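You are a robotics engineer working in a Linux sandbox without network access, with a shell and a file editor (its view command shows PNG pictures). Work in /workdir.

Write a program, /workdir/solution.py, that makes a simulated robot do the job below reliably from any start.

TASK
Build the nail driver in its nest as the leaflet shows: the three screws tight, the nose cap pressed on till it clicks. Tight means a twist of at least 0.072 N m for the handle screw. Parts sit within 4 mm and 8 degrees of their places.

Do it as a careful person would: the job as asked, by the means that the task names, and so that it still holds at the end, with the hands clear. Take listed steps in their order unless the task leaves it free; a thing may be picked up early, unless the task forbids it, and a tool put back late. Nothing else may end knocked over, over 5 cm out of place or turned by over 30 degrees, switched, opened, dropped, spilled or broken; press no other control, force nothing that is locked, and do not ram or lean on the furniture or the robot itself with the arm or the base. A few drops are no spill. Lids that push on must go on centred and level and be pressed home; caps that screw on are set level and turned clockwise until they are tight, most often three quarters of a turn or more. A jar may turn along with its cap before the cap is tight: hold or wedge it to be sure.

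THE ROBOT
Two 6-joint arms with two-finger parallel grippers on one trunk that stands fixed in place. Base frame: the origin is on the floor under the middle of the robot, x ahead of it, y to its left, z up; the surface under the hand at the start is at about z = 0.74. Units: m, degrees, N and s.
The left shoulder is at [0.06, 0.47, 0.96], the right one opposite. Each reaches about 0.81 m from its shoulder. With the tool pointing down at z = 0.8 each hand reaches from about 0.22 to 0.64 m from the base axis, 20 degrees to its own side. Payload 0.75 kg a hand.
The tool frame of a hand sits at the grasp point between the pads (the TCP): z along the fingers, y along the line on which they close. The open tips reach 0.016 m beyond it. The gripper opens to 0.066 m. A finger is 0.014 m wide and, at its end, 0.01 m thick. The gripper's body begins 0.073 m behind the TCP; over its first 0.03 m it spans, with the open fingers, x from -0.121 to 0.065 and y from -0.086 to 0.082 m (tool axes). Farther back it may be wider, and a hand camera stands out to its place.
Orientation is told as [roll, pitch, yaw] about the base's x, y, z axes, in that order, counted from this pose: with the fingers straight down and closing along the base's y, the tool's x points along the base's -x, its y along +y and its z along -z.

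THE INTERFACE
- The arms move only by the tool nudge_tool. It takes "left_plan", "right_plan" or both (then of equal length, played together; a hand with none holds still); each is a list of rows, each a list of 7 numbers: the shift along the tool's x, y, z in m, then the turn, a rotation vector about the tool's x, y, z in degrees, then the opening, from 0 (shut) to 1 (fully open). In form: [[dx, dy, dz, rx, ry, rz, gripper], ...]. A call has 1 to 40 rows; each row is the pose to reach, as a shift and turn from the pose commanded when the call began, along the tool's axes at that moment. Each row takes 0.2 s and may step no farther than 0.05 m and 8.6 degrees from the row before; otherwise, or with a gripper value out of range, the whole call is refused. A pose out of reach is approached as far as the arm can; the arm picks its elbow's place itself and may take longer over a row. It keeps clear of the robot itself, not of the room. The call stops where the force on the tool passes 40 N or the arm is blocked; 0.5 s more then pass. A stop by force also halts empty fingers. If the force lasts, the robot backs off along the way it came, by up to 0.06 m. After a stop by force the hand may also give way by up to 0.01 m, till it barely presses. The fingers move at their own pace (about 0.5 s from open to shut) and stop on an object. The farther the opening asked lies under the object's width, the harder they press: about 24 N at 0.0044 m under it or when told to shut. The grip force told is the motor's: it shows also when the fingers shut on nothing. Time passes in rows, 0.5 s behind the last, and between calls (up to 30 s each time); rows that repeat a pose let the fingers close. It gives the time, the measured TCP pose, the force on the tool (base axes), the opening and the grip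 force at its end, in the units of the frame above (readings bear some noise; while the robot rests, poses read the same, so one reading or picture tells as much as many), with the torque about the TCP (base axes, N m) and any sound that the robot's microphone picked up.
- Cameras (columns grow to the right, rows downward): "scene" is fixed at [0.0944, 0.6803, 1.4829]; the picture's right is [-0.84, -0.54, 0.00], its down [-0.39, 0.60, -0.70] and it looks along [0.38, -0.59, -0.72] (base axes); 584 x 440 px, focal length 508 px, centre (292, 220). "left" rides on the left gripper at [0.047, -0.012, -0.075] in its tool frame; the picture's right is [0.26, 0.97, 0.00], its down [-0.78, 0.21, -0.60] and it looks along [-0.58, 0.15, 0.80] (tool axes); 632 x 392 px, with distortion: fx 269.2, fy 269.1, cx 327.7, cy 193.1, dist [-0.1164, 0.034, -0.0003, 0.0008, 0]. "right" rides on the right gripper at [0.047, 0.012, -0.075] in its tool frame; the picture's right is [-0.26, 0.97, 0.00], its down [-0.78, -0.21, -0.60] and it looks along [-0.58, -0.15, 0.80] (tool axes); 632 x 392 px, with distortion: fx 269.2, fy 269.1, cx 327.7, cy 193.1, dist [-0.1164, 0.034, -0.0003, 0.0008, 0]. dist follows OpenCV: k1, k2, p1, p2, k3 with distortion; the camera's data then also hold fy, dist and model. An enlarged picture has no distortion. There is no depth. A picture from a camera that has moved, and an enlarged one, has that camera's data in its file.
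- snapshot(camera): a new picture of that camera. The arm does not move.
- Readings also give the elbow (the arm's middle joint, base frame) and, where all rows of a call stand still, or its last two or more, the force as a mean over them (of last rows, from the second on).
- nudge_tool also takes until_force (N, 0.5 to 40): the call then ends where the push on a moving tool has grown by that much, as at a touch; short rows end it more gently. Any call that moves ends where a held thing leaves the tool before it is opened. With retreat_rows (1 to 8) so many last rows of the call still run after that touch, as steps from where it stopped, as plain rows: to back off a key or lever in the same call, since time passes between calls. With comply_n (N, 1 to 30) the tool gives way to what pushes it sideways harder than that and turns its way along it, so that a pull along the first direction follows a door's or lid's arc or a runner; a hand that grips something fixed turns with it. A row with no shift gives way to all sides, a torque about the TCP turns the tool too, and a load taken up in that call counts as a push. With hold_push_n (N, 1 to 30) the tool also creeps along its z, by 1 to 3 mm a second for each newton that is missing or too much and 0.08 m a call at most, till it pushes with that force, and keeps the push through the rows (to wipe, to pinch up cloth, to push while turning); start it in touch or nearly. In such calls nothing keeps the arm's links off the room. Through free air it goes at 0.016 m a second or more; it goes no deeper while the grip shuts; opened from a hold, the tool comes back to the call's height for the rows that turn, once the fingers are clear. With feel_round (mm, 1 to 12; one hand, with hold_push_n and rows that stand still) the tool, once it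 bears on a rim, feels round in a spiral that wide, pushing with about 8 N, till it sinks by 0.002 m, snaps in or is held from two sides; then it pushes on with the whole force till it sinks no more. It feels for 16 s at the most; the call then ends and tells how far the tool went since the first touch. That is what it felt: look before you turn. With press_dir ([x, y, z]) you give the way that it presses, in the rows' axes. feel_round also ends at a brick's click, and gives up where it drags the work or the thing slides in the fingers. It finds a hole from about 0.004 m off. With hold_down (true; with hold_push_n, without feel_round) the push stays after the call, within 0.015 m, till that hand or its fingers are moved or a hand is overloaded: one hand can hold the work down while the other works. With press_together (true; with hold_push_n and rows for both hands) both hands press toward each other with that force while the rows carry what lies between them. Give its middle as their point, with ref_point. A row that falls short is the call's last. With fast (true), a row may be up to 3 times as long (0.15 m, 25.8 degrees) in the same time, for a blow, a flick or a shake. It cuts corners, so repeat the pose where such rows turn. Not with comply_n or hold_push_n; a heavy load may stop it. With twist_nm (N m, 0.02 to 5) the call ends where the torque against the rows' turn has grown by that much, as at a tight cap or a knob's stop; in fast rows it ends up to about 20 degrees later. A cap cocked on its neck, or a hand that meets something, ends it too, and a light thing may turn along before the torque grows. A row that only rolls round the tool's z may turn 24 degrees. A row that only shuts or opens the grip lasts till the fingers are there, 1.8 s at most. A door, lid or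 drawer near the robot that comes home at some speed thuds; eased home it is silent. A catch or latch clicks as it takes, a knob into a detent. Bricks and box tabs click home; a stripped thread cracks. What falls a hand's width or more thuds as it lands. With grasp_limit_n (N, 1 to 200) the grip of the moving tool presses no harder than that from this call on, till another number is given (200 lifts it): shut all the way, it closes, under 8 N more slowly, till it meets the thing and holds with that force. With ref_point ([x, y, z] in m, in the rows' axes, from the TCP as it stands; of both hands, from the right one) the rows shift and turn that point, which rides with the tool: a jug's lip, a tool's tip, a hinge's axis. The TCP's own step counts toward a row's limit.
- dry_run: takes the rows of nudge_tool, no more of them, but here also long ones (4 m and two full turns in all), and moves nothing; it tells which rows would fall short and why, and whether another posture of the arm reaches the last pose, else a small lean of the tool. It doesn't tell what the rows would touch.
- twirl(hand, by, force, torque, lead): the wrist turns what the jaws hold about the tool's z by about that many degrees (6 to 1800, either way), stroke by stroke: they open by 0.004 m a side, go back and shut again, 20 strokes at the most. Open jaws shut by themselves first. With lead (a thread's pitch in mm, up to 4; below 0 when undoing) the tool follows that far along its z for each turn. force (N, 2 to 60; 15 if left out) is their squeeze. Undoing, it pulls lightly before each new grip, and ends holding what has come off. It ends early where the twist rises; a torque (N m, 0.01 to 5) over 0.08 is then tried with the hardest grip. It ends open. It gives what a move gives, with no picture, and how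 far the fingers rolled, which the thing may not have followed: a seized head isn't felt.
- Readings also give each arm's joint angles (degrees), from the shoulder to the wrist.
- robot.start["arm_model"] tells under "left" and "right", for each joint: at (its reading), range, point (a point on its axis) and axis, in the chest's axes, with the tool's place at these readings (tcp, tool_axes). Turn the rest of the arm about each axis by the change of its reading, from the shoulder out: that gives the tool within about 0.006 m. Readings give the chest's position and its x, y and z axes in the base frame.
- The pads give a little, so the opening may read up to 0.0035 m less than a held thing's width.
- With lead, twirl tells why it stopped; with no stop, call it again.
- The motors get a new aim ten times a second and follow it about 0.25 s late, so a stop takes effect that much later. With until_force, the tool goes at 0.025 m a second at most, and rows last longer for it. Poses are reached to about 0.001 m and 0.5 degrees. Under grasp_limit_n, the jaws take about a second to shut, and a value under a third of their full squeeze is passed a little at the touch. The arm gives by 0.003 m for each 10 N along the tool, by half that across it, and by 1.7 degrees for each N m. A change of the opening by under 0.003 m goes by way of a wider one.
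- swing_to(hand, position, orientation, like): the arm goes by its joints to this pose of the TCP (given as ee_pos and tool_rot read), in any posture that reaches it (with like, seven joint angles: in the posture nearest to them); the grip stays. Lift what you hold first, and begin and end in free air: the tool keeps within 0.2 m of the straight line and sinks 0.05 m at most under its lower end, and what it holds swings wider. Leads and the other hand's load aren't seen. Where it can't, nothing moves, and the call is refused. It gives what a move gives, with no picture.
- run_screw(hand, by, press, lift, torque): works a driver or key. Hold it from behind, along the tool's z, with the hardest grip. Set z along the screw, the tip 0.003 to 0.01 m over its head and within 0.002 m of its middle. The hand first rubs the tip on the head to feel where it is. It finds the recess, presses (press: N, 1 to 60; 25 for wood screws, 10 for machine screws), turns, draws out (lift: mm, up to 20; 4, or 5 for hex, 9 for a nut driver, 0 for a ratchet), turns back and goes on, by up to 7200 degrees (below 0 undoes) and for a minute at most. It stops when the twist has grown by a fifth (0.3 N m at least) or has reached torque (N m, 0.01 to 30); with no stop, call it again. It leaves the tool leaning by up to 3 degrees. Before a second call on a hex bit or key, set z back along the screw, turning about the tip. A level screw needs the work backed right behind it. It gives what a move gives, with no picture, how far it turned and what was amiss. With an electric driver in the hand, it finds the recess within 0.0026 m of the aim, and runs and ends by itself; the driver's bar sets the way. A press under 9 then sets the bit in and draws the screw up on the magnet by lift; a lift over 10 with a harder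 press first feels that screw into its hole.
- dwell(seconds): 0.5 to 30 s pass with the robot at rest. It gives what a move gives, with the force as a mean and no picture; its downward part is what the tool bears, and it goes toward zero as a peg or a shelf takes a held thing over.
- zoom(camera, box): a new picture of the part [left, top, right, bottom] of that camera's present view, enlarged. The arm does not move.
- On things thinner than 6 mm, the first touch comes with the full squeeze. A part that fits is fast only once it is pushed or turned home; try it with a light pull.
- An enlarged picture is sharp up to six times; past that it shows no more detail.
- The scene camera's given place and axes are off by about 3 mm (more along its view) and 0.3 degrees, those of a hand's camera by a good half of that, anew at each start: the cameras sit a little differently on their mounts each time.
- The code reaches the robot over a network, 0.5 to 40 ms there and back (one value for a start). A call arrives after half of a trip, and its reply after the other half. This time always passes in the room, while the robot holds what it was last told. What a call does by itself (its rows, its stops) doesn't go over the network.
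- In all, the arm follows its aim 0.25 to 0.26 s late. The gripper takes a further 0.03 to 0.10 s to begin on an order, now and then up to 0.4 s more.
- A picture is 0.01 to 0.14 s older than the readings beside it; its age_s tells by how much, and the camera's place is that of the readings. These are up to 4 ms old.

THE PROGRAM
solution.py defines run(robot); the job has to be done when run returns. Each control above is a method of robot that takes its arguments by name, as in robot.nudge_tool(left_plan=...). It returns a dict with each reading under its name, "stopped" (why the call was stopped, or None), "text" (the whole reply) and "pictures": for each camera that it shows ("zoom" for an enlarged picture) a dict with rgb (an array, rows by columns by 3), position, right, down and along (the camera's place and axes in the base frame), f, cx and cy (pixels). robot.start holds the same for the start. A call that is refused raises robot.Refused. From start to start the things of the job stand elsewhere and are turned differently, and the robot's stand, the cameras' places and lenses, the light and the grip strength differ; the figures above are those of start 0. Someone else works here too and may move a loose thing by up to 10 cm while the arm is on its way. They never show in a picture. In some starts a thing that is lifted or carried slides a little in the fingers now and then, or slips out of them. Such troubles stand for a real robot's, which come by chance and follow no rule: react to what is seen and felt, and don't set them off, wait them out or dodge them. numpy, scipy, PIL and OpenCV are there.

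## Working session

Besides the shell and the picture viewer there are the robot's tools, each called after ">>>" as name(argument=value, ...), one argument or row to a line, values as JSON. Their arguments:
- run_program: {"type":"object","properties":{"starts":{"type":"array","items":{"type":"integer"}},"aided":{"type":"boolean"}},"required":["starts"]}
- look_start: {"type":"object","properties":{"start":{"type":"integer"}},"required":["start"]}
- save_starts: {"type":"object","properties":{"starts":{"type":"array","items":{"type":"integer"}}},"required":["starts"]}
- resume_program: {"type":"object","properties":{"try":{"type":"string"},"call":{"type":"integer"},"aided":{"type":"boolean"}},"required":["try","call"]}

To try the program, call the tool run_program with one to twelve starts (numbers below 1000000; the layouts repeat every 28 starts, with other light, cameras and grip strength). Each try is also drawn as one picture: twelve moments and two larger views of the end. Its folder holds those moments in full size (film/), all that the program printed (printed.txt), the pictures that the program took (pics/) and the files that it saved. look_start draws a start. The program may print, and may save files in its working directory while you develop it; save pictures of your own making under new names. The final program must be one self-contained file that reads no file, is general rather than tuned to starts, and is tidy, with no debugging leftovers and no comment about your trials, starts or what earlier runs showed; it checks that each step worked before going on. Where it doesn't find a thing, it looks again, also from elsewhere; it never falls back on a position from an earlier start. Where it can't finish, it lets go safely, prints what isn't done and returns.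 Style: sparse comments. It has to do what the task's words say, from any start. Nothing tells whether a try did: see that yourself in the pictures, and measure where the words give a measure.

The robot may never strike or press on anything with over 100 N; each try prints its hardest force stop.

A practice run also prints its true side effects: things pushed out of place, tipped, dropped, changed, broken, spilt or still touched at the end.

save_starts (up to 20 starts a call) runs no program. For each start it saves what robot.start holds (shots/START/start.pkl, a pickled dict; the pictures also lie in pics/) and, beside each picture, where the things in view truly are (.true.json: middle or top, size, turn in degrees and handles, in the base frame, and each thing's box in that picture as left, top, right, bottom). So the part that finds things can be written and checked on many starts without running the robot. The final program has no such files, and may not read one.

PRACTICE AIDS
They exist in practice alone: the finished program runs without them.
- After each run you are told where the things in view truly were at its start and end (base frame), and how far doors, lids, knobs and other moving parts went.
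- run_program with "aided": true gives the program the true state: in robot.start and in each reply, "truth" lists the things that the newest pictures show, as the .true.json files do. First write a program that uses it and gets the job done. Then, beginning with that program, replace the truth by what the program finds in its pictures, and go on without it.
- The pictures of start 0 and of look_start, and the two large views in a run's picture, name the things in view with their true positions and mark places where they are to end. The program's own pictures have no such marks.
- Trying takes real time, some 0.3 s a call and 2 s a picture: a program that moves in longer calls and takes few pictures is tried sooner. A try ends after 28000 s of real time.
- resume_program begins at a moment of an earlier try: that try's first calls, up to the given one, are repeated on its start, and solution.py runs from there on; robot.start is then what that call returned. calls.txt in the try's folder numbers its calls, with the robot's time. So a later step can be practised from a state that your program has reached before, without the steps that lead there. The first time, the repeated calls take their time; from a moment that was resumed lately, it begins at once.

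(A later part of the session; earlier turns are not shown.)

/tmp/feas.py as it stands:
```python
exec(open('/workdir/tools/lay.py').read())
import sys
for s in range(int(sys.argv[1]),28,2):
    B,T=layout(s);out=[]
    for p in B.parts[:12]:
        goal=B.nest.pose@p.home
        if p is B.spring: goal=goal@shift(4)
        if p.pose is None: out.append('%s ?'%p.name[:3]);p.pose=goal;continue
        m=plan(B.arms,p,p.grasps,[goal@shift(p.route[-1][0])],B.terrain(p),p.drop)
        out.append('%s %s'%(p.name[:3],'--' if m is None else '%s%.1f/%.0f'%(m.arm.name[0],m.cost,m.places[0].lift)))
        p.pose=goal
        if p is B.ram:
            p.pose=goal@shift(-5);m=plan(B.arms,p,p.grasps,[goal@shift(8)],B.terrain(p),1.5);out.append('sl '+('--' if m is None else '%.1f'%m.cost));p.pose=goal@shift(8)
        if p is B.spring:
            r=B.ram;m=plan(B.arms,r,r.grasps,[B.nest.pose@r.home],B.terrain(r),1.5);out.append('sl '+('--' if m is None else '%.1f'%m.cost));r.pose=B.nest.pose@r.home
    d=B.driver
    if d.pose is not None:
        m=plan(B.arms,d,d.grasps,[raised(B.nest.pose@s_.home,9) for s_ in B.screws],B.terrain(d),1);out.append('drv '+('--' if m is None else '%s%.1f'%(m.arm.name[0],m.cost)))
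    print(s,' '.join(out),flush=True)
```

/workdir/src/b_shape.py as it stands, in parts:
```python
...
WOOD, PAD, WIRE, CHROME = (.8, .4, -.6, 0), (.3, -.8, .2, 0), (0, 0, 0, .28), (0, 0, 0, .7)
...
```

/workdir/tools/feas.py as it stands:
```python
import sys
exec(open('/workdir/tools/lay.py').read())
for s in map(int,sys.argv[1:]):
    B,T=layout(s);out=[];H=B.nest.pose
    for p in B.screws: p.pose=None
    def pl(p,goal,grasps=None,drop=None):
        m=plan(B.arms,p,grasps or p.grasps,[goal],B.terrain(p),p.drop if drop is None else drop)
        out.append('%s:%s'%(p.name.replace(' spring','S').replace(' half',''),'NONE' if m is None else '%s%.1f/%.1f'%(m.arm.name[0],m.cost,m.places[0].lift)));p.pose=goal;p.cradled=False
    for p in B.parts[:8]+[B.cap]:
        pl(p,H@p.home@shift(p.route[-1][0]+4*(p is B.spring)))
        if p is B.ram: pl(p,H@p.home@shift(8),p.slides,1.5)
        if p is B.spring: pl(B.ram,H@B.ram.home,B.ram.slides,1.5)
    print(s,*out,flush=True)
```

>>> run_program(
  starts=[140,142,143,147,150,151,153,156,158,161,162,166],
  aided=true,
)

```text
start 140: the program ran to its end; ended at 1001 s after 456 calls; force stops 0; side effects: none; picture: runs/039_start140/film.png
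truly, at the start (base frame, m): pegged handle half middle [0.316, 0.263, 0.751], turned -130.0 degrees; collared nail tube middle [0.56, -0.085, 0.762], turned -8.0 degrees; brass ram middle [0.507, -0.036, 0.757], turned -8.0 degrees; ram spring middle [0.497, -0.11, 0.757], turned -8.0 degrees; nylon buffer middle [0.489, -0.165, 0.759], turned -8.0 degrees; button spring middle [0.483, -0.209, 0.752], turned -8.0 degrees; drilled handle half middle [0.528, 0.281, 0.749], turned -180.0 degrees; handle screw middle [0.321, 0.12, 0.76], turned -27.0 degrees; handle screw middle [0.284, 0.105, 0.754], turned -112.0 degrees; handle screw middle [0.372, -0.152, 0.754], turned -112.0 degrees; chrome nose cap middle [0.543, -0.209, 0.759], turned -8.0 degrees; electric cross screwdriver middle [0.44, -0.35, 0.899], turned -94.0 degrees; way bar (green end pushed in: it drives in; red: o middle [0.436, -0.349, 0.848], slid to 0.005 (shut -0.005, open 0.005); screw stand middle [0.312, -0.235, 0.751], turned -90.0 degrees; works board middle [0.528, -0.119, 0.749], turned -98.0 degrees; cross screwdriver middle [0.53, -0.355, 0.837], turned -94.0 degrees
truly, at the end (base frame, m): pegged handle half middle [0.37, 0.039, 0.757], turned -90.0 degrees; collared nail tube middle [0.411, -0.078, 0.763], turned -180.0 degrees; brass ram middle [0.413, 0.017, 0.763], turned 179.0 degrees; ram spring middle [0.495, -0.11, 0.757], turned -8.0 degrees; nylon buffer middle [0.412, 0.089, 0.762], turned 0.0 degrees; release button middle [0.537, 0.087, 0.747], turned 162.0 degrees; button spring middle [0.481, -0.209, 0.753], turned -8.0 degrees; drilled handle half middle [0.528, 0.281, 0.749], turned -180.0 degrees; handle screw middle [0.355, 0.154, 0.754], turned -81.0 degrees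; handle screw middle [0.312, -0.009, 0.76], turned 117.0 degrees; handle screw middle [0.372, -0.152, 0.754], turned -112.0 degrees; chrome nose cap middle [0.543, -0.209, 0.759], turned 172.0 degrees; electric cross screwdriver middle [0.44, -0.35, 0.899], turned -94.0 degrees; way bar (green end pushed in: it drives in; red: o middle [0.436, -0.349, 0.848], slid to 0.005 (shut -0.005, open 0.005); rusty striker middle [0.392, 0.63, 0.792], turned -90.0 degrees; pillar spacer middle [0.322, -0.53, 0.755], turned -90.0 degrees
truly, parts that move: way bar (green end pushed in: it drives in; red: o slides from -5 (shut) to 5 (open) mm: 5 at the start, 5 to 5 on the way, 5 at the end; electric cross screwdriver shaft turns from 0 (shut) to 360 (open) degrees: -0 at the start, -0 to -0 on the way, -0 at the end
UNDONE ['the ram spring is not in its place', 'the button spring is not in its place']

start 142: the program ran to its end; ended at 651 s after 330 calls; force stops 0; side effects: none; picture: runs/039_start142/film.png
truly, at the start (base frame, m): pegged handle half middle [0.342, 0.15, 0.751], turned -94.0 degrees; collared nail tube middle [0.541, -0.202, 0.762], turned -17.0 degrees; brass ram middle [0.497, -0.145, 0.757], turned -17.0 degrees; ram spring middle [0.475, -0.216, 0.757], turned -17.0 degrees; nylon buffer middle [0.458, -0.269, 0.759], turned -17.0 degrees; release button middle [0.547, 0.256, 0.747], turned 104.0 degrees; button spring middle [0.445, -0.312, 0.752], turned -17.0 degrees; drilled handle half middle [0.508, 0.093, 0.749], turned -105.0 degrees; handle screw middle [0.334, -0.094, 0.76], turned -95.0 degrees; handle screw middle [0.303, -0.22, 0.754], turned 96.0 degrees; handle screw middle [0.353, -0.034, 0.76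], turned 18.0 degrees; chrome nose cap middle [0.504, -0.321, 0.759], turned -17.0 degrees; electric cross screwdriver middle [0.397, -0.429, 0.899], turned -100.0 degrees; way bar (green end pushed in: it drives in; red: o middle [0.392, -0.428, 0.848], slid to 0.005 (shut -0.005, open 0.005); cross screwdriver middle [0.485, -0.445, 0.837], turned -100.0 degrees; electric cross screwdriver shaft middle [0.398, -0.429, 0.795], turned to -0.0 degrees (shut 0.0, open 360.0)
truly, at the end (base frame, m): pegged handle half middle [0.37, -0.06, 0.757], turned -90.0 degrees; collared nail tube middle [0.413, -0.177, 0.763], turned -1.0 degrees; brass ram middle [0.412, -0.073, 0.761], turned 174.0 degrees; ram spring middle [0.474, -0.216, 0.757], turned -17.0 degrees; nylon buffer middle [0.413, -0.01, 0.763], turned 0.0 degrees; release button middle [0.547, 0.256, 0.747], turned 104.0 degrees; button spring middle [0.445, -0.312, 0.752], turned -17.0 degrees; drilled handle half middle [0.508, 0.093, 0.749], turned -105.0 degrees; handle screw middle [0.334, -0.094, 0.76], turned -95.0 degrees; handle screw middle [0.303, -0.22, 0.754], turned 96.0 degrees; handle screw middle [0.333, -0.13, 0.76], turned 105.0 degrees; chrome nose cap middle [0.504, -0.321, 0.759], turned -17.0 degrees; electric cross screwdriver middle [0.397, -0.429, 0.899], turned -100.0 degrees; way bar (green end pushed in: it drives in; red: o middle [0.392, -0.428, 0.848], slid to 0.005 (shut -0.005, open 0.005); cross screwdriver middle [0.485, -0.445, 0.837], turned -100.0 degrees; rusty striker middle [0.392, 0.53, 0.792], turned -90.0 degrees
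truly, parts that move: way bar (green end pushed in: it drives in; red: o slides from -5 (shut) to 5 (open) mm: 5 at the start, 5 to 5 on the way, 5 at the end; electric cross screwdriver shaft turns from 0 (shut) to 360 (open) degrees: -0 at the start, -0 to -0 on the way, -0 at the end
UNDONE ['the ram spring is not in its place', 'the button spring is not in its place']

start 143: the program ran to its end; ended at 1812 s after 1188 calls; force stops 0; side effects: none; picture: runs/039_start143/film.png
truly, at the start (base frame, m): pegged handle half middle [0.374, 0.23, 0.751], turned -127.0 degrees; collared nail tube middle [0.611, -0.11, 0.762], turned -14.0 degrees; brass ram middle [0.564, -0.056, 0.757], turned -15.0 degrees; ram spring middle [0.545, -0.128, 0.757], turned -15.0 degrees; release button middle [0.521, 0.062, 0.747], turned -110.0 degrees; button spring middle [0.52, -0.224, 0.752], turned -15.0 degrees; drilled handle half middle [0.588, 0.219, 0.749], turned -161.0 degrees; handle screw middle [0.631, -0.31, 0.754], turned -4.0 degrees; handle screw middle [0.372, -0.297, 0.754], turned 69.0 degrees; handle screw middle [0.391, -0.17, 0.754], turned -54.0 degrees; chrome nose cap middle [0.58, -0.231, 0.759], turned -14.0 degrees; electric cross screwdriver middle [0.437, -0.371, 0.899], turned -90.0 degrees; way bar (green end pushed in: it drives in; red: o middle [0.433, -0.371, 0.848], slid to 0.005 (shut -0.005, open 0.005); cross screwdriver middle [0.527, -0.372, 0.837], turned -90.0 degrees; electric cross screwdriver shaft middle [0.438, -0.371, 0.795], turned to -0.0 degrees (shut 0.0, open 360.0); screwdriver block middle [0.484, -0.372, 0.775], turned -90.0 degrees
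truly, at the end (base frame, m): pegged handle half middle [0.419, -0.01, 0.757], turned -90.0 degrees; collared nail tube middle [0.461, -0.127, 0.763], turned 177.0 degrees; brass ram middle [0.461, -0.029, 0.763], turned 180.0 degrees; release button middle [0.421, 0.023, 0.763], turned -90.0 degrees; drilled handle half middle [0.419, -0.01, 0.771], turned -90.0 degrees; handle screw middle [0.433, -0.067, 0.769], turned 135.0 degrees; chrome nose cap middle [0.461, -0.19, 0.762], turned 4.0 degrees; electric cross screwdriver middle [0.435, -0.371, 0.899], turned -91.0 degrees; way bar (green end pushed in: it drives in; red: o middle [0.432, -0.371, 0.848], slid to 0.005 (shut -0.005, open 0.005); rusty striker middle [0.442, 0.58, 0.792], turned -90.0 degrees; cross screwdriver middle [0.527, -0.369, 0.837], turned -91.0 degrees; electric cross screwdriver shaft middle [0.438, -0.37, 0.795], turned to -29550.1 degrees (shut 0.0, open 360.0); pillar spacer middle [0.372, -0.58, 0.755], turned -90.0 degrees; striker stand middle [0.442, 0.58, 0.76], turned -90.0 degrees; yellow die spring middle [0.442, -0.574, 0.758], turned -90.0 degrees; pillar spacer middle [0.372, -0.645, 0.755], turned -90.0 degrees
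truly, parts that move: way bar (green end pushed in: it drives in; red: o slides from -5 (shut) to 5 (open) mm: 5 at the start, 5 to 5 on the way, 5 at the end; electric cross screwdriver shaft turns from 0 (shut) to 360 (open) degrees: -0 at the start, -0.1 to -0 on the way, -0.1 at the end; electric cross screwdriver shaft turns from 0 (shut) to 360 (open) degrees: -0.1 at the start, -0.1 to -0.1 on the way, -0.1 at the end; electric cross screwdriver shaft turns from 0 (shut) to 360 (open) degrees: -0.1 at the start, -0.1 to -0.1 on the way, -0.1 at the end; electric cross screwdriver shaft turns from 0 (shut) to 360 (open) degrees: -0.1 at the start, -0.1 to -0.1 on the way, -0.1 at the end; electric cross screwdriver shaft turns from 0 (shut) to 360 (open) degrees: -0.1 at the start, -0.1 to -0.1 on the way, -0.1 at the end; electric cross screwdriver shaft turns from 0 (shut) to 360 (open) degrees: -0.1 at the start, -0.1 to -0.1 on the way, -0.1 at the end; electric cross screwdriver shaft turns from 0 (shut) to 360 (open) degrees: -0.1 at the start, -0.1 to -0.1 on the way, -0.1 at the end
UNDONE []

start 147: the program ran to its end; ended at 1573 s after 840 calls; force stops 0; side effects: none; picture: runs/039_start147/film.png
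truly, at the start (base frame, m): pegged handle half middle [0.401, 0.24, 0.751], turned -156.0 degrees; collared nail tube middle [0.618, -0.177, 0.762], turned -6.0 degrees; brass ram middle [0.564, -0.13, 0.757], turned -6.0 degrees; ram spring middle [0.556, -0.204, 0.757], turned -6.0 degrees; nylon buffer middle [0.55, -0.258, 0.759], turned -6.0 degrees; release button middle [0.562, 0.045, 0.747], turned 49.0 degrees; button spring middle [0.545, -0.303, 0.752], turned -6.0 degrees; drilled handle half middle [0.621, 0.314, 0.749], turned 91.0 degrees; handle screw middle [0.423, -0.055, 0.76], turned -118.0 degrees; handle screw middle [0.311, -0.09, 0.754], turned -157.0 degrees; handle screw middle [0.383, -0.156, 0.76], turned 18.0 degrees; chrome nose cap middle [0.606, -0.301, 0.759], turned -6.0 degrees; electric cross screwdriver middle [0.508, -0.457, 0.899], turned -65.0 degrees; way bar (green end pushed in: it drives in; red: o middle [0.504, -0.459, 0.848], slid to 0.005 (shut -0.005, open 0.005); cross screwdriver middle [0.59, -0.419, 0.837], turned -65.0 degrees; screw stand middle [0.362, -0.335, 0.751], turned -90.0 degrees
truly, at the end (base frame, m): pegged handle half middle [0.419, -0.06, 0.757], turned -89.0 degrees; collared nail tube middle [0.463, -0.177, 0.763], turned 178.0 degrees; release button middle [0.421, -0.026, 0.763], turned -90.0 degrees; drilled handle half middle [0.419, -0.06, 0.771], turned -89.0 degrees; handle screw middle [0.455, 0.006, 0.769], turned 142.0 degrees; handle screw middle [0.434, -0.117, 0.769], turned -146.0 degrees; chrome nose cap middle [0.463, -0.239, 0.762], turned 140.0 degrees; electric cross screwdriver middle [0.505, -0.457, 0.899], turned -65.0 degrees; way bar (green end pushed in: it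 drives in; red: o middle [0.502, -0.459, 0.848], slid to 0.005 (shut -0.005, open 0.005); rusty striker middle [0.442, 0.53, 0.792], turned -90.0 degrees; striker stand middle [0.442, 0.53, 0.76], turned -90.0 degrees; cross screwdriver middle [0.589, -0.42, 0.837], turned -65.0 degrees; pillar spacer middle [0.372, -0.63, 0.755], turned -90.0 degrees; screw stand middle [0.362, -0.335, 0.751], turned -90.0 degrees; pillar spacer middle [0.372, -0.695, 0.755], turned -90.0 degrees; yellow die spring middle [0.442, -0.689, 0.758], turned -90.0 degrees
truly, parts that move: way bar (green end pushed in: it drives in; red: o slides from -5 (shut) to 5 (open) mm: 5 at the start, 5 to 5 on the way, 5 at the end; electric cross screwdriver shaft turns from 0 (shut) to 360 (open) degrees: -0 at the start, -0 to -0 on the way, -0 at the end; electric cross screwdriver shaft turns from 0 (shut) to 360 (open) degrees: 0 at the start, 0 to 0 on the way, 0 at the end; electric cross screwdriver shaft turns from 0 (shut) to 360 (open) degrees: 0 at the start, 0 to 0 on the way, 0 at the end; electric cross screwdriver shaft turns from 0 (shut) to 360 (open) degrees: 0 at the start, 0 to 0 on the way, 0 at the end; electric cross screwdriver shaft turns from 0 (shut) to 360 (open) degrees: 0 at the start, 0 to 0 on the way, 0 at the end; electric cross screwdriver shaft turns from 0 (shut) to 360 (open) degrees: 0 at the start, 0 to 0 on the way, 0 at the end; electric cross screwdriver shaft turns from 0 (shut) to 360 (open) degrees: 0 at the start, 0 to 0 on the way, 0 at the end
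UNDONE []

start 150: the program ran to its end; ended at 593 s after 228 calls; force stops 0; side effects: none; picture: runs/039_start150/film.png
truly, at the start (base frame, m): pegged handle half middle [0.343, 0.246, 0.751], turned 91.0 degrees; collared nail tube middle [0.561, -0.105, 0.762], turned 11.0 degrees; brass ram middle [0.496, -0.075, 0.757], turned 11.0 degrees; ram spring middle [0.509, -0.148, 0.757], turned 11.0 degrees; nylon buffer middle [0.519, -0.203, 0.759], turned 11.0 degrees; release button middle [0.4, -0.22, 0.747], turned -89.0 degrees; button spring middle [0.527, -0.247, 0.752], turned 11.0 degrees; drilled handle half middle [0.519, 0.258, 0.749], turned 151.0 degrees; handle screw middle [0.395, -0.018, 0.76], turned 47.0 degrees; handle screw middle [0.38, -0.104, 0.76], turned 155.0 degrees; handle screw middle [0.373, -0.073, 0.76], turned -55.0 degrees; chrome nose cap middle [0.585, -0.227, 0.759], turned 11.0 degrees; electric cross screwdriver middle [0.429, -0.356, 0.899], turned -92.0 degrees; way bar (green end pushed in: it drives in; red: o middle [0.424, -0.355, 0.848], slid to 0.005 (shut -0.005, open 0.005); electric cross screwdriver shaft middle [0.43, -0.356, 0.795], turned to -0.0 degrees (shut 0.0, open 360.0); screw stand middle [0.312, -0.285, 0.751], turned -90.0 degrees
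truly, at the end (base frame, m): pegged handle half middle [0.369, -0.01, 0.757], turned -90.0 degrees; collared nail tube middle [0.563, -0.106, 0.762], turned -170.0 degrees; brass ram middle [0.496, -0.075, 0.757], turned 11.0 degrees; ram spring middle [0.509, -0.149, 0.757], turned 11.0 degrees; nylon buffer middle [0.519, -0.203, 0.759], turned 11.0 degrees; release button middle [0.4, -0.22, 0.747], turned -89.0 degrees; button spring middle [0.528, -0.247, 0.752], turned 11.0 degrees; drilled handle half middle [0.519, 0.258, 0.749], turned 151.0 degrees; handle screw middle [0.4, 0.115, 0.754], turned 21.0 degrees; handle screw middle [0.326, -0.052, 0.76], turned 110.0 degrees; handle screw middle [0.335, -0.09, 0.76], turned 47.0 degrees; chrome nose cap middle [0.585, -0.227, 0.759], turned 11.0 degrees; electric cross screwdriver middle [0.429, -0.356, 0.899], turned -92.0 degrees; way bar (green end pushed in: it drives in; red: o middle [0.424, -0.355, 0.848], slid to 0.005 (shut -0.005, open 0.005); rusty striker middle [0.392, 0.58, 0.792], turned -90.0 degrees; pillar spacer middle [0.322, -0.58, 0.755], turned -90.0 degrees
truly, parts that move: way bar (green end pushed in: it drives in; red: o slides from -5 (shut) to 5 (open) mm: 5 at the start, 5 to 5 on the way, 5 at the end; electric cross screwdriver shaft turns from 0 (shut) to 360 (open) degrees: -0 at the start, -0 to -0 on the way, -0 at the end
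UNDONE ['the tube is not in its place', 'the buffer is not in its place']

start 151: the program ran to its end; ended at 678 s after 334 calls; force stops 0; side effects: none; picture: runs/039_start151/film.png
truly, at the start (base frame, m): pegged handle half middle [0.368, 0.058, 0.751], turned 8.0 degrees; collared nail tube middle [0.563, -0.238, 0.762], turned 0.0 degrees; brass ram middle [0.504, -0.197, 0.757], turned 0.0 degrees; ram spring middle [0.504, -0.271, 0.757], turned 0.0 degrees; nylon buffer middle [0.504, -0.326, 0.759], turned 0.0 degrees; release button middle [0.542, -0.11, 0.747], turned -146.0 degrees; button spring middle [0.504, -0.371, 0.752], turned 0.0 degrees; drilled handle half middle [0.727, 0.127, 0.749], turned 7.0 degrees; handle screw middle [0.415, -0.095, 0.76], turned -40.0 degrees; handle screw middle [0.261, -0.031, 0.754], turned 42.0 degrees; handle screw middle [0.371, -0.271, 0.754], turned -123.0 degrees; chrome nose cap middle [0.564, -0.362, 0.759], turned 0.0 degrees; electric cross screwdriver middle [0.443, -0.454, 0.899], turned -88.0 degrees; way bar (green end pushed in: it drives in; red: o middle [0.439, -0.454, 0.848], slid to 0.005 (shut -0.005, open 0.005); cross screwdriver middle [0.533, -0.45, 0.837], turned -88.0 degrees; screw stand middle [0.312, -0.385, 0.751], turned -90.0 degrees
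truly, at the end (base frame, m): pegged handle half middle [0.37, -0.11, 0.757], turned -90.0 degrees; collared nail tube middle [0.412, -0.227, 0.763], turned -2.0 degrees; brass ram middle [0.413, -0.126, 0.763], turned -180.0 degrees; ram spring middle [0.501, -0.271, 0.757], turned 0.0 degrees; nylon buffer middle [0.412, -0.06, 0.762], turned 0.0 degrees; release button middle [0.542, -0.11, 0.747], turned -146.0 degrees; drilled handle half middle [0.727, 0.127, 0.749], turned 7.0 degrees; handle screw middle [0.324, -0.149, 0.749], turned -18.0 degrees; handle screw middle [0.261, -0.031, 0.754], turned 42.0 degrees; handle screw middle [0.371, -0.271, 0.754], turned -123.0 degrees; striker stand middle [0.392, 0.48, 0.76], turned -90.0 degrees; screw stand middle [0.312, -0.385, 0.751], turned -90.0 degrees; screwdriver block middle [0.49, -0.452, 0.775], turned -88.0 degrees; pillar spacer middle [0.322, -0.68, 0.755], turned -90.0 degrees; yellow die spring middle [0.392, -0.674, 0.758], turned -90.0 degrees; pillar spacer middle [0.322, -0.745, 0.755], turned -90.0 degrees
truly, parts that move: way bar (green end pushed in: it drives in; red: o slides from -5 (shut) to 5 (open) mm: 5 at the start, 5 to 5 on the way, 5 at the end; electric cross screwdriver shaft turns from 0 (shut) to 360 (open) degrees: -0 at the start, -0 to -0 on the way, -0 at the end
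UNDONE ['the ram is not in its place', 'the ram spring is not in its place']

start 153: the program ran to its end; ended at 1718 s after 919 calls; force stops 0; side effects: none; picture: runs/039_start153/film.png
truly, at the start (base frame, m): pegged handle half middle [0.404, 0.193, 0.751], turned 106.0 degrees; collared nail tube middle [0.587, -0.182, 0.762], turned -20.0 degrees; brass ram middle [0.546, -0.124, 0.757], turned -20.0 degrees; ram spring middle [0.521, -0.193, 0.757], turned -20.0 degrees; nylon buffer middle [0.501, -0.245, 0.759], turned -20.0 degrees; release button middle [0.645, 0.276, 0.747], turned -175.0 degrees; button spring middle [0.486, -0.287, 0.752], turned -20.0 degrees; drilled handle half middle [0.596, 0.146, 0.749], turned -94.0 degrees; handle screw middle [0.394, 0.031, 0.76], turned -12.0 degrees; handle screw middle [0.43, -0.263, 0.754], turned 75.0 degrees; handle screw middle [0.402, -0.163, 0.754], turned 162.0 degrees; chrome nose cap middle [0.545, -0.3, 0.759], turned -20.0 degrees; electric cross screwdriver middle [0.408, -0.417, 0.899], turned -92.0 degrees; way bar (green end pushed in: it drives in; red: o middle [0.404, -0.417, 0.848], slid to 0.005 (shut -0.005, open 0.005); screw stand middle [0.362, -0.285, 0.751], turned -90.0 degrees; cross screwdriver middle [0.498, -0.421, 0.837], turned -92.0 degrees
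truly, at the end (base frame, m): pegged handle half middle [0.419, -0.01, 0.757], turned -90.0 degrees; collared nail tube middle [0.462, -0.128, 0.763], turned 3.0 degrees; release button middle [0.421, 0.023, 0.763], turned -90.0 degrees; button spring middle [0.422, 0.044, 0.763], turned 0.0 degrees; drilled handle half middle [0.419, -0.01, 0.771], turned -90.0 degrees; handle screw middle [0.456, 0.056, 0.769], turned 158.0 degrees; handle screw middle [0.434, -0.067, 0.769], turned -116.0 degrees; handle screw middle [0.368, 0.04, 0.769], turned 160.0 degrees; chrome nose cap middle [0.462, -0.19, 0.762], turned 10.0 degrees; electric cross screwdriver middle [0.407, -0.417, 0.899], turned -92.0 degrees; way bar (green end pushed in: it drives in; red: o middle [0.403, -0.417, 0.848], slid to 0.005 (shut -0.005, open 0.005); cross screwdriver middle [0.498, -0.421, 0.837], turned -92.0 degrees; rusty striker middle [0.442, 0.58, 0.792], turned -90.0 degrees; pillar spacer middle [0.372, -0.58, 0.755], turned -90.0 degrees; screwdriver block middle [0.455, -0.419, 0.775], turned -92.0 degrees; yellow die spring middle [0.442, -0.574, 0.758], turned -90.0 degrees
truly, parts that move: way bar (green end pushed in: it drives in; red: o slides from -5 (shut) to 5 (open) mm: 5 at the start, 5 to 5 on the way, 5 at the end; electric cross screwdriver shaft turns from 0 (shut) to 360 (open) degrees: -0 at the start, -11456.3 to -0 on the way, -11456.3 at the end; electric cross screwdriver shaft turns from 0 (shut) to 360 (open) degrees: -0.2 at the start, -0.2 to -0.2 on the way, -0.2 at the end; electric cross screwdriver shaft turns from 0 (shut) to 360 (open) degrees: -0.2 at the start, -0.2 to -0.2 on the way, -0.2 at the end; electric cross screwdriver shaft turns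 from 0 (shut) to 360 (open) degrees: -0.2 at the start, -0.2 to -0.2 on the way, -0.2 at the end; electric cross screwdriver shaft turns from 0 (shut) to 360 (open) degrees: -0.2 at the start, -0.2 to -0.2 on the way, -0.2 at the end; electric cross screwdriver shaft turns from 0 (shut) to 360 (open) degrees: -0.2 at the start, -0.2 to -0.2 on the way, -0.2 at the end; electric cross screwdriver shaft turns from 0 (shut) to 360 (open) degrees: -82.3 at the start, -82.3 to -82.3 on the way, -82.3 at the end
UNDONE []

start 156: the program ran to its end; ended at 709 s after 305 calls; force stops 0; side effects: none; picture: runs/039_start156/film.png
truly, at the start (base frame, m): pegged handle half middle [0.326, 0.267, 0.751], turned -95.0 degrees; collared nail tube middle [0.528, -0.038, 0.762], turned 2.0 degrees; brass ram middle [0.468, 0.001, 0.757], turned 2.0 degrees; ram spring middle [0.471, -0.074, 0.757], turned 2.0 degrees; nylon buffer middle [0.473, -0.129, 0.759], turned 2.0 degrees; release button middle [0.341, -0.069, 0.747], turned -2.0 degrees; button spring middle [0.474, -0.174, 0.752], turned 2.0 degrees; drilled handle half middle [0.565, 0.378, 0.749], turned 78.0 degrees; handle screw middle [0.346, 0.115, 0.76], turned -14.0 degrees; handle screw middle [0.265, -0.085, 0.754], turned 61.0 degrees; handle screw middle [0.413, -0.137, 0.754], turned -158.0 degrees; chrome nose cap middle [0.534, -0.163, 0.759], turned 2.0 degrees; electric cross screwdriver middle [0.427, -0.266, 0.899], turned -91.0 degrees; way bar (green end pushed in: it drives in; red: o middle [0.422, -0.266, 0.848], slid to 0.005 (shut -0.005, open 0.005); cross screwdriver middle [0.517, -0.268, 0.837], turned -91.0 degrees; screw stand middle [0.277, -0.166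, 0.751], turned -95.0 degrees
truly, at the end (base frame, m): pegged handle half middle [0.32, 0.09, 0.757], turned -90.0 degrees; collared nail tube middle [0.363, -0.027, 0.763], turned -179.0 degrees; brass ram middle [0.594, 0.14, 0.749], turned 2.0 degrees; ram spring middle [0.474, -0.074, 0.757], turned 2.0 degrees; nylon buffer middle [0.361, 0.14, 0.762], turned -180.0 degrees; release button middle [0.341, -0.069, 0.747], turned -2.0 degrees; drilled handle half middle [0.565, 0.378, 0.749], turned 78.0 degrees; handle screw middle [0.295, 0.079, 0.76], turned 126.0 degrees; handle screw middle [0.265, -0.085, 0.754], turned 61.0 degrees; handle screw middle [0.413, -0.137, 0.754], turned -158.0 degrees; chrome nose cap middle [0.538, -0.163, 0.759], turned -178.0 degrees; electric cross screwdriver middle [0.427, -0.266, 0.899], turned -91.0 degrees; yellow die spring middle [0.342, -0.539, 0.758], turned -90.0 degrees; yellow die spring middle [0.342, -0.474, 0.758], turned -90.0 degrees; pillar spacer middle [0.272, -0.545, 0.755], turned -90.0 degrees; pillar spacer middle [0.272, -0.48, 0.755], turned -90.0 degrees
truly, parts that move: way bar (green end pushed in: it drives in; red: o slides from -5 (shut) to 5 (open) mm: 5 at the start, 5 to 5 on the way, 5 at the end; electric cross screwdriver shaft turns from 0 (shut) to 360 (open) degrees: -0 at the start, -0 to -0 on the way, -0 at the end
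UNDONE ['the ram is not in its place', 'the ram spring is not in its place']

start 158: the program ran to its end; ended at 648 s after 301 calls; force stops 0; side effects: none; picture: runs/039_start158/film.png
truly, at the start (base frame, m): pegged handle half middle [0.361, 0.17, 0.751], turned -18.0 degrees; collared nail tube middle [0.578, -0.138, 0.762], turned -3.0 degrees; brass ram middle [0.521, -0.094, 0.757], turned -3.0 degrees; ram spring middle [0.517, -0.168, 0.757], turned -3.0 degrees; nylon buffer middle [0.514, -0.223, 0.759], turned -3.0 degrees; release button middle [0.498, 0.211, 0.747], turned -160.0 degrees; button spring middle [0.512, -0.268, 0.752], turned -3.0 degrees; drilled handle half middle [0.56, 0.075, 0.749], turned 92.0 degrees; handle screw middle [0.279, -0.168, 0.754], turned 176.0 degrees; handle screw middle [0.366, -0.104, 0.76], turned -149.0 degrees; handle screw middle [0.368, -0.228, 0.754], turned -147.0 degrees; chrome nose cap middle [0.572, -0.263, 0.759], turned -3.0 degrees; electric cross screwdriver middle [0.437, -0.394, 0.899], turned -73.0 degrees; way bar (green end pushed in: it drives in; red: o middle [0.433, -0.395, 0.848], slid to 0.005 (shut -0.005, open 0.005); cross screwdriver middle [0.523, -0.367, 0.837], turned -73.0 degrees; electric cross screwdriver shaft middle [0.438, -0.393, 0.795], turned to -0.0 degrees (shut 0.0, open 360.0)
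truly, at the end (base frame, m): pegged handle half middle [0.37, -0.01, 0.757], turned -90.0 degrees; collared nail tube middle [0.413, -0.127, 0.763], turned -179.0 degrees; brass ram middle [0.413, -0.023, 0.761], turned -178.0 degrees; ram spring middle [0.517, -0.168, 0.757], turned -3.0 degrees; nylon buffer middle [0.413, 0.04, 0.762], turned 0.0 degrees; release button middle [0.498, 0.211, 0.747], turned -160.0 degrees; button spring middle [0.51, -0.268, 0.752], turned -3.0 degrees; drilled handle half middle [0.56, 0.075, 0.749], turned 92.0 degrees; handle screw middle [0.366, -0.104, 0.76], turned -149.0 degrees; handle screw middle [0.368, -0.228, 0.754], turned -147.0 degrees; electric cross screwdriver middle [0.437, -0.394, 0.899], turned -73.0 degrees; way bar (green end pushed in: it drives in; red: o middle [0.433, -0.395, 0.848], slid to 0.005 (shut -0.005, open 0.005); cross screwdriver middle [0.523, -0.367, 0.837], turned -73.0 degrees; pillar spacer middle [0.322, -0.58, 0.755], turned -90.0 degrees; striker stand middle [0.392, 0.58, 0.76], turned -90.0 degrees; yellow die spring middle [0.392, -0.574, 0.758], turned -90.0 degrees
truly, parts that move: way bar (green end pushed in: it drives in; red: o slides from -5 (shut) to 5 (open) mm: 5 at the start, 5 to 5 on the way, 5 at the end; electric cross screwdriver shaft turns from 0 (shut) to 360 (open) degrees: -0 at the start, -0 to -0 on the way, -0 at the end
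UNDONE ['the ram spring is not in its place', 'the button spring is not in its place']

start 161: the program ran to its end; ended at 937 s after 413 calls; force stops 0; side effects: none; picture: runs/039_start161/film.png
truly, at the start (base frame, m): pegged handle half middle [0.531, 0.186, 0.751], turned -89.0 degrees; collared nail tube middle [0.626, -0.074, 0.762], turned -5.0 degrees; brass ram middle [0.571, -0.028, 0.757], turned -5.0 degrees; ram spring middle [0.565, -0.102, 0.757], turned -5.0 degrees; nylon buffer middle [0.56, -0.157, 0.759], turned -5.0 degrees; release button middle [0.469, -0.173, 0.747], turned -123.0 degrees; button spring middle [0.556, -0.202, 0.752], turned -5.0 degrees; drilled handle half middle [0.632, 0.379, 0.749], turned 157.0 degrees; handle screw middle [0.517, -0.023, 0.743], turned 88.0 degrees; handle screw middle [0.314, 0.04, 0.754], turned 116.0 degrees; handle screw middle [0.336, -0.069, 0.754], turned 135.0 degrees; chrome nose cap middle [0.616, -0.198, 0.759], turned -5.0 degrees; electric cross screwdriver middle [0.458, -0.291, 0.899], turned -94.0 degrees; way bar (green end pushed in: it drives in; red: o middle [0.454, -0.291, 0.848], slid to 0.005 (shut -0.005, open 0.005); screw stand middle [0.362, -0.185, 0.751], turned -90.0 degrees; cross screwdriver middle [0.548, -0.297, 0.837], turned -94.0 degrees
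truly, at the end (base frame, m): pegged handle half middle [0.42, 0.09, 0.757], turned -90.0 degrees; collared nail tube middle [0.462, -0.028, 0.763], turned -179.0 degrees; brass ram middle [0.462, 0.062, 0.763], turned 180.0 degrees; ram spring middle [0.388, -0.399, 0.749], turned -64.0 degrees; release button middle [0.469, -0.173, 0.747], turned -123.0 degrees; drilled handle half middle [0.632, 0.379, 0.749], turned 157.0 degrees; handle screw middle [0.517, -0.023, 0.743], turned 88.0 degrees; handle screw middle [0.314, 0.04, 0.754], turned 116.0 degrees; handle screw middle [0.336, -0.069, 0.754], turned 135.0 degrees; electric cross screwdriver middle [0.458, -0.291, 0.899], turned -94.0 degrees; pillar spacer middle [0.37, -0.474, 0.755], turned -88.0 degrees; pillar spacer middle [0.372, -0.545, 0.755], turned -90.0 degrees; way bar (green end pushed in: it drives in; red: o middle [0.454, -0.291, 0.848], slid to 0.005 (shut -0.005, open 0.005); yellow die spring middle [0.442, -0.474, 0.758], turned -90.0 degrees; yellow die spring middle [0.442, -0.539, 0.758], turned -90.0 degrees; rusty striker middle [0.442, 0.68, 0.792], turned -90.0 degrees
truly, parts that move: way bar (green end pushed in: it drives in; red: o slides from -5 (shut) to 5 (open) mm: 5 at the start, 5 to 5 on the way, 5 at the end; electric cross screwdriver shaft turns from 0 (shut) to 360 (open) degrees: -0 at the start, -0 to -0 on the way, -0 at the end
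UNDONE ['the ram spring is not in its place', 'the button spring is not in its place']

start 162: the program ran to its end; ended at 908 s after 464 calls; force stops 0; side effects: none; picture: runs/039_start162/film.png
truly, at the start (base frame, m): pegged handle half middle [0.374, 0.229, 0.751], turned -102.0 degrees; collared nail tube middle [0.548, -0.041, 0.762], turned -1.0 degrees; brass ram middle [0.49, 0.001, 0.757], turned -1.0 degrees; ram spring middle [0.488, -0.073, 0.757], turned -2.0 degrees; nylon buffer middle [0.487, -0.128, 0.759], turned -2.0 degrees; release button middle [0.314, -0.118, 0.747], turned -104.0 degrees; button spring middle [0.486, -0.173, 0.752], turned -2.0 degrees; drilled handle half middle [0.606, 0.298, 0.749], turned -158.0 degrees; handle screw middle [0.263, -0.084, 0.754], turned -80.0 degrees; handle screw middle [0.264, -0.173, 0.754], turned 42.0 degrees; handle screw middle [0.36, 0.007, 0.76], turned 141.0 degrees; chrome nose cap middle [0.546, -0.166, 0.759], turned -1.0 degrees; electric cross screwdriver middle [0.399, -0.31, 0.899], turned -113.0 degrees; way bar (green end pushed in: it drives in; red: o middle [0.395, -0.308, 0.848], slid to 0.005 (shut -0.005, open 0.005); cross screwdriver middle [0.482, -0.344, 0.837], turned -113.0 degrees; screw stand middle [0.312, -0.235, 0.751], turned -90.0 degrees
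truly, at the end (base frame, m): pegged handle half middle [0.37, 0.039, 0.757], turned -90.0 degrees; collared nail tube middle [0.413, -0.078, 0.763], turned -179.0 degrees; brass ram middle [0.413, 0.007, 0.763], turned -179.0 degrees; ram spring middle [0.413, 0.06, 0.762], turned 0.0 degrees; nylon buffer middle [0.413, 0.089, 0.762], turned 0.0 degrees; release button middle [0.314, -0.118, 0.747], turned -104.0 degrees; drilled handle half middle [0.606, 0.298, 0.749], turned -158.0 degrees; handle screw middle [0.263, -0.084, 0.754], turned -80.0 degrees; handle screw middle [0.264, -0.173, 0.754], turned 42.0 degrees; handle screw middle [0.345, 0.028, 0.76], turned -91.0 degrees; electric cross screwdriver middle [0.399, -0.31, 0.899], turned -113.0 degrees; way bar (green end pushed in: it drives in; red: o middle [0.395, -0.308, 0.848], slid to 0.005 (shut -0.005, open 0.005); rusty striker middle [0.392, 0.63, 0.792], turned -90.0 degrees; pillar spacer middle [0.322, -0.53, 0.755], turned -90.0 degrees; yellow die spring middle [0.392, -0.524, 0.758], turned -90.0 degrees; pillar spacer middle [0.322, -0.595, 0.755], turned -90.0 degrees
truly, parts that move: way bar (green end pushed in: it drives in; red: o slides from -5 (shut) to 5 (open) mm: 5 at the start, 5 to 5 on the way, 5 at the end; electric cross screwdriver shaft turns from 0 (shut) to 360 (open) degrees: -0 at the start, -0 to -0 on the way, -0 at the end
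UNDONE ['the button spring is not in its place', 'the button is not in its place']

start 166: the program ran to its end; ended at 698 s after 356 calls; force stops 0; side effects: none; picture: runs/039_start166/film.png
truly, at the start (base frame, m): pegged handle half middle [0.32, 0.109, 0.751], turned -113.0 degrees; collared nail tube middle [0.603, -0.155, 0.762], turned 13.0 degrees; brass ram middle [0.536, -0.128, 0.757], turned 13.0 degrees; ram spring middle [0.553, -0.201, 0.757], turned 13.0 degrees; nylon buffer middle [0.565, -0.254, 0.759], turned 13.0 degrees; release button middle [0.554, -0.029, 0.747], turned 28.0 degrees; button spring middle [0.575, -0.298, 0.752], turned 13.0 degrees; drilled handle half middle [0.551, 0.11, 0.749], turned 124.0 degrees; handle screw middle [0.442, -0.02, 0.76], turned 152.0 degrees; handle screw middle [0.423, -0.31, 0.754], turned -116.0 degrees; handle screw middle [0.464, -0.14, 0.76], turned -95.0 degrees; chrome nose cap middle [0.632, -0.276, 0.759], turned 13.0 degrees; electric cross screwdriver middle [0.57, -0.454, 0.899], turned -90.0 degrees; way bar (green end pushed in: it drives in; red: o middle [0.565, -0.454, 0.848], slid to 0.005 (shut -0.005, open 0.005); screw stand middle [0.362, -0.385, 0.751], turned -90.0 degrees; electric cross screwdriver shaft middle [0.571, -0.454, 0.795], turned to -0.0 degrees (shut 0.0, open 360.0)
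truly, at the end (base frame, m): pegged handle half middle [0.42, -0.11, 0.757], turned -90.0 degrees; collared nail tube middle [0.461, -0.228, 0.763], turned -180.0 degrees; brass ram middle [0.462, -0.13, 0.763], turned 180.0 degrees; ram spring middle [0.554, -0.2, 0.757], turned -167.0 degrees; nylon buffer middle [0.463, -0.06, 0.763], turned 0.0 degrees; release button middle [0.554, -0.029, 0.747], turned 28.0 degrees; drilled handle half middle [0.551, 0.11, 0.749], turned 124.0 degrees; handle screw middle [0.418, 0.0, 0.754], turned 149.0 degrees; handle screw middle [0.423, -0.31, 0.754], turned -116.0 degrees; handle screw middle [0.394, -0.122, 0.76], turned 18.0 degrees; chrome nose cap middle [0.631, -0.276, 0.759], turned 13.0 degrees; electric cross screwdriver middle [0.57, -0.454, 0.899], turned -90.0 degrees; way bar (green end pushed in: it drives in; red: o middle [0.565, -0.454, 0.848], slid to 0.005 (shut -0.005, open 0.005); striker stand middle [0.442, 0.48, 0.76], turned -90.0 degrees; screw stand middle [0.362, -0.385, 0.751], turned -90.0 degrees; pillar spacer middle [0.372, -0.68, 0.755], turned -90.0 degrees
truly, parts that move: way bar (green end pushed in: it drives in; red: o slides from -5 (shut) to 5 (open) mm: 5 at the start, 5 to 5 on the way, 5 at the end; electric cross screwdriver shaft turns from 0 (shut) to 360 (open) degrees: -0 at the start, -0 to -0 on the way, -0 at the end
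UNDONE ['the ram spring is not in its place', 'the button spring is not in its place']
```

```bash
cd /workdir
python3 tools/sum.py runs/039_start* | cut -c1-900
```

```text
140: missing['screw'] aside:screw*2 pegged@240(1 [1,1,0] t0) tube@288(1 [0,-1,0] t90) buffer@325(3 [0,0,0] t90) ram@359(1 [-5,0,0] t90) slide LOST@371:ram ram@374(0 [-4,0,0] t90) slide LOST@382:ram ram@385(0 [-3,0,0] t90) slide LOST@396:ram ram@399(0 [-2,0,0] t90) slide slip LOST@405:ram ram@411(0 [-2,1,0] t90) slide LOST@420:ram ram@423(0 [-1,1,0] t90) slide LOST@430:ram ram@433(0 [-1,0,0] t90) slide LOST@443:ram ram@446(0 [0,0,0] t90) slide LOST@455:ram !!<run_path>.Failed: the ram would not go into its place END@456 1503s undone
142: aside:screw pegged@152(1 [-2,3,0] t0) tube@185(1 [-1,1,0] t90) buffer@215(3 [-1,0,-1] t90) ram@238(1 [-6,0,0] t90) slide LOST@249:ram ram@252(0 [-6,1,0] t90) slide LOST@261:ram ram@264(0 [-6,1,0] t90) slide LOST@273:ram ram@276(0 [-6,0,0] t90) slide LOST@283:ram ram@286(0 [-7,1,0] t90) slide slip LOST@292:ram ram@297(0 [-6,1,0] t90) slide LOST@305:ram ram@308(0 [-7,0,0] t90) slide LOST@318:ram ram@321(0 [-8,0,-2] t99) slide LOST@329:ram !!<run_path>.Failed: the ram would not go into its place END@330 1026s undone
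143: pegged@133(2 [0,1,0] t0) tube@166(1 [0,1,0] t90) buffer@197(3 [0,0,0] t90) ram@234(1 [-4,0,0] t90) slide ram@245(0 [2,1,0] t90) slide ram@259(0 [2,1,0] t90) slide ram@268(0 [8,1,0] t89) ramS@291(1 [6,1,-1] t90) slide ram@301(0 [2,1,0] t90) buttonS@342(1 [1,1,-1] t90) button@403(10 [0,0,0] t2) drilled@457(7 [0,0,1] t0) screw@492(2 [0,0,4] t0) screw@600(5 [0,0,4] t0) screw@632(2 [1,-1,4] t0) p P p P p*5 P p P p P p P p P p P p P back*14 snap*3 cap@1187(1 [1,0,-1] t91) END@1188 4375s OK
147: aside:screw pegged@155(1 [5,-1,0] t0) tube@188(1 [0,1,0] t90) buffer@221(3 [-1,1,-1] t90) ram@249(1 [-4,0,0] t90) slide ram@260(0 [7,1,0] t90) slide LOST@269:ram ram@272(0 [5,0,0] t90) ramS@298(1 [1,0,0] t90) slide ram@314(0 [-1,1,0] t90) buttonS@354(1 [3,1,-1] t90) aside:button LOST@357:button aside:button button@438(3 [0,0,0] t3) drilled@547(17 [0,0,1] t0) screw@577(2 [0,1,4] t0) screw@608(2 [0,0,4] t0) screw@643(2 [0,-1,4] t0) p*2 P p P p P back*2 snap*3 cap@839(1 [1,-2,-1] t91) END@840 3254s OK
150: aside:screw*3 pegged@202(1 [0,3,0] t0) slip LOST@212:tube LOST@221:tube aside:tube inf !!<run_path>.Failed: the tube is out of reach END@228 960s undone
151: aside:screw pegged@152(1 [1,-5,0] t0) tube@178(1 [-1,0,0] t90) buffer@222(3 [-1,0,0] t90) ram@245(1 [-3,0,0] t90) slide LOST@252:ram ram@255(0 [-4,1,0] t90) slide slip LOST@261:ram ram@266(0 [-4,0,0] t90) slide slip LOST@272:ram ram@276(0 [-3,0,0] t90) slide LOST@285:ram ram@289(0 [-4,0,0] t90) slide slip LOST@296:ram ram@301(0 [-5,0,0] t90) slide LOST@308:ram ram@311(0 [-6,1,0] t90) slide LOST@318:ram ram@324(0 thereFalse [-6,1,0] t90) LOST@333:ram !!<run_path>.Failed: the ram would not go into its place END@334 1060s undone
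153: aside:screw pegged@253(1 [4,0,0] t0) tube@279(1 [-1,0,0] t90) buffer@311(3 [-1,0,-1] t90) ram@334(1 [-5,0,0] t90) slide ram@344(0 [7,0,0] t90) ramS@367(1 [4,0,-1] t90) slide LOST@374:ram ram@377(0 [6,1,0] t90) slide LOST@385:ram ram@388(0 [5,1,0] t90) slide LOST@396:ram ram@399(0 [5,1,0] t90) slide ram@410(0 [0,0,0] t90) LOST@423:buttonS buttonS@464(1 [2,1,-1] t90) aside:button button@556(9 [-1,1,0] t0) drilled@593(1 [0,0,1] t0) screw@620(2 [0,0,4] t0) screw@650(2 [-1,0,4] t0) screw@682(2 [0,0,4] t0) p*3 P p P p P back*2 snap*3 cap@918(1 [1,1,-1] t91) END@919 3133s OK
156: aside:screw pegged@156(2 [7,8,0] t0) tube@195(1 [-1,1,0] t90) buffer@236(3 [-1,-1,-1] t90) slip LOST@247:ram ram@257(0 thereNone [-72,224,-14] t90) slip LOST@296:ram aside:ram inf !!<run_path>.Failed: the ram is out of reach END@305 1131s undone
158: pegged@129(2 [0,-6,0] t0) tube@154(1 [0,1,0] t90) buffer@185(3 [-1,1,0] t90) ram@208(1 [-4,1,0] t90) slide LOST@215:ram ram@222(0 thereFalse [-5,1,0] t90) LOST@230:ram ram@233(0 [-6,1,0] t90) slide slip LOST@240:ram ram@244(0 [-7,0,0] t90) slide slip LOST@251:ram ram@255(0 [-6,1,0] t90) slide LOST@262:ram ram@265(0 [-8,1,0] t90) slide slip LOST@272:ram ram@278(0 [-8,0,-2] t99) slide LOST@288:ram ram@291(0 [-8,0,-2] t99) slide LOST@300:ram !!<run_path>.Failed: the ram would not go into its place END@301 1016s undone
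161: pegged@152(2 [2,-3,0] t0) tube@182(1 [0,0,0] t90) aside:buffer buffer@244(3 [-1,0,0] t90) ram@275(1 [-5,1,0] t90) slide slip LOST@287:ram ram@292(0 [-1,1,0] t90) slide slip LOST@299:ram ram@304(0 [2,1,0] t90) slide LOST@311:ram ram@314(0 [3,0,0] t90) slide slip LOST@321:ram ram@325(0 [6,0,0] t90) aside:ramS LOST@355:ramS LOST@389:ramS aside:ramS inf !!<run_path>.Failed: the ram spring is out of reach END@413 1407s undone
162: aside:screw pegged@155(1 [0,-3,0] t0) tube@198(1 [-1,2,0] t90) buffer@232(3 [-1,1,-1] t90) ram@260(1 [-5,1,0] t90) slide LOST@269:ram ram@272(0 [-4,0,0] t90) slide slip LOST@279:ram ram@284(0 [-3,1,0] t90) slide LOST@294:ram ram@297(0 [-2,1,0] t90) slide LOST@304:ram ram@307(0 [-1,1,0] t90) slide LOST@314:ram ram@317(0 [0,0,0] t90) slide slip LOST@323:ram ram@328(0 [6,1,0] t90) ramS@367(1 [4,1,-1] t90) slide slip LOST@374:ram ram@378(0 [7,1,0] t90) slide LOST@386:ram ram@389(0 [8,1,0] t90) slide slip LOST@399:ram ram@403(0 [9,1,0] t89) slide LOST@412:ram ram@415(0 [11,1,0] t89) slide LOST@423:ram ram@426(0 [10,1,0] t89) slide slip LOST@436:ram ram@441(0 [10,1,0] t89) slide LOST@449:ram ram@453(0 [10,1,0] t89) slide LOST@463:ram !!<run_path>.Failed: the ram would not go into its place END@464 1395s undone
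166: aside:screw*2 pegged@181(1 [-2,-1,0] t0) tube@208(1 [-1,1,0] t90) buffer@240(3 [0,0,0] t90) ram@264(1 [-4,0,0] t90) slide ram@275(0 [2,0,0] t90) slide slip LOST@282:ram ram@287(0 [2,0,0] t90) slide LOST@296:ram ram@299(0 [1,1,0] t90) slide slip LOST@305:ram ram@313(0 [0,0,0] t90) slide slip LOST@321:ram ram@326(0 [0,0,0] t90) slide slip LOST@332:ram ram@337(0 [-1,0,0] t90) slide slip LOST@343:ram ram@348(0 [-2,0,0] t90) slide slip LOST@354:ram !!<run_path>.Failed: the ram would not go into its place END@356 1096s undone
```

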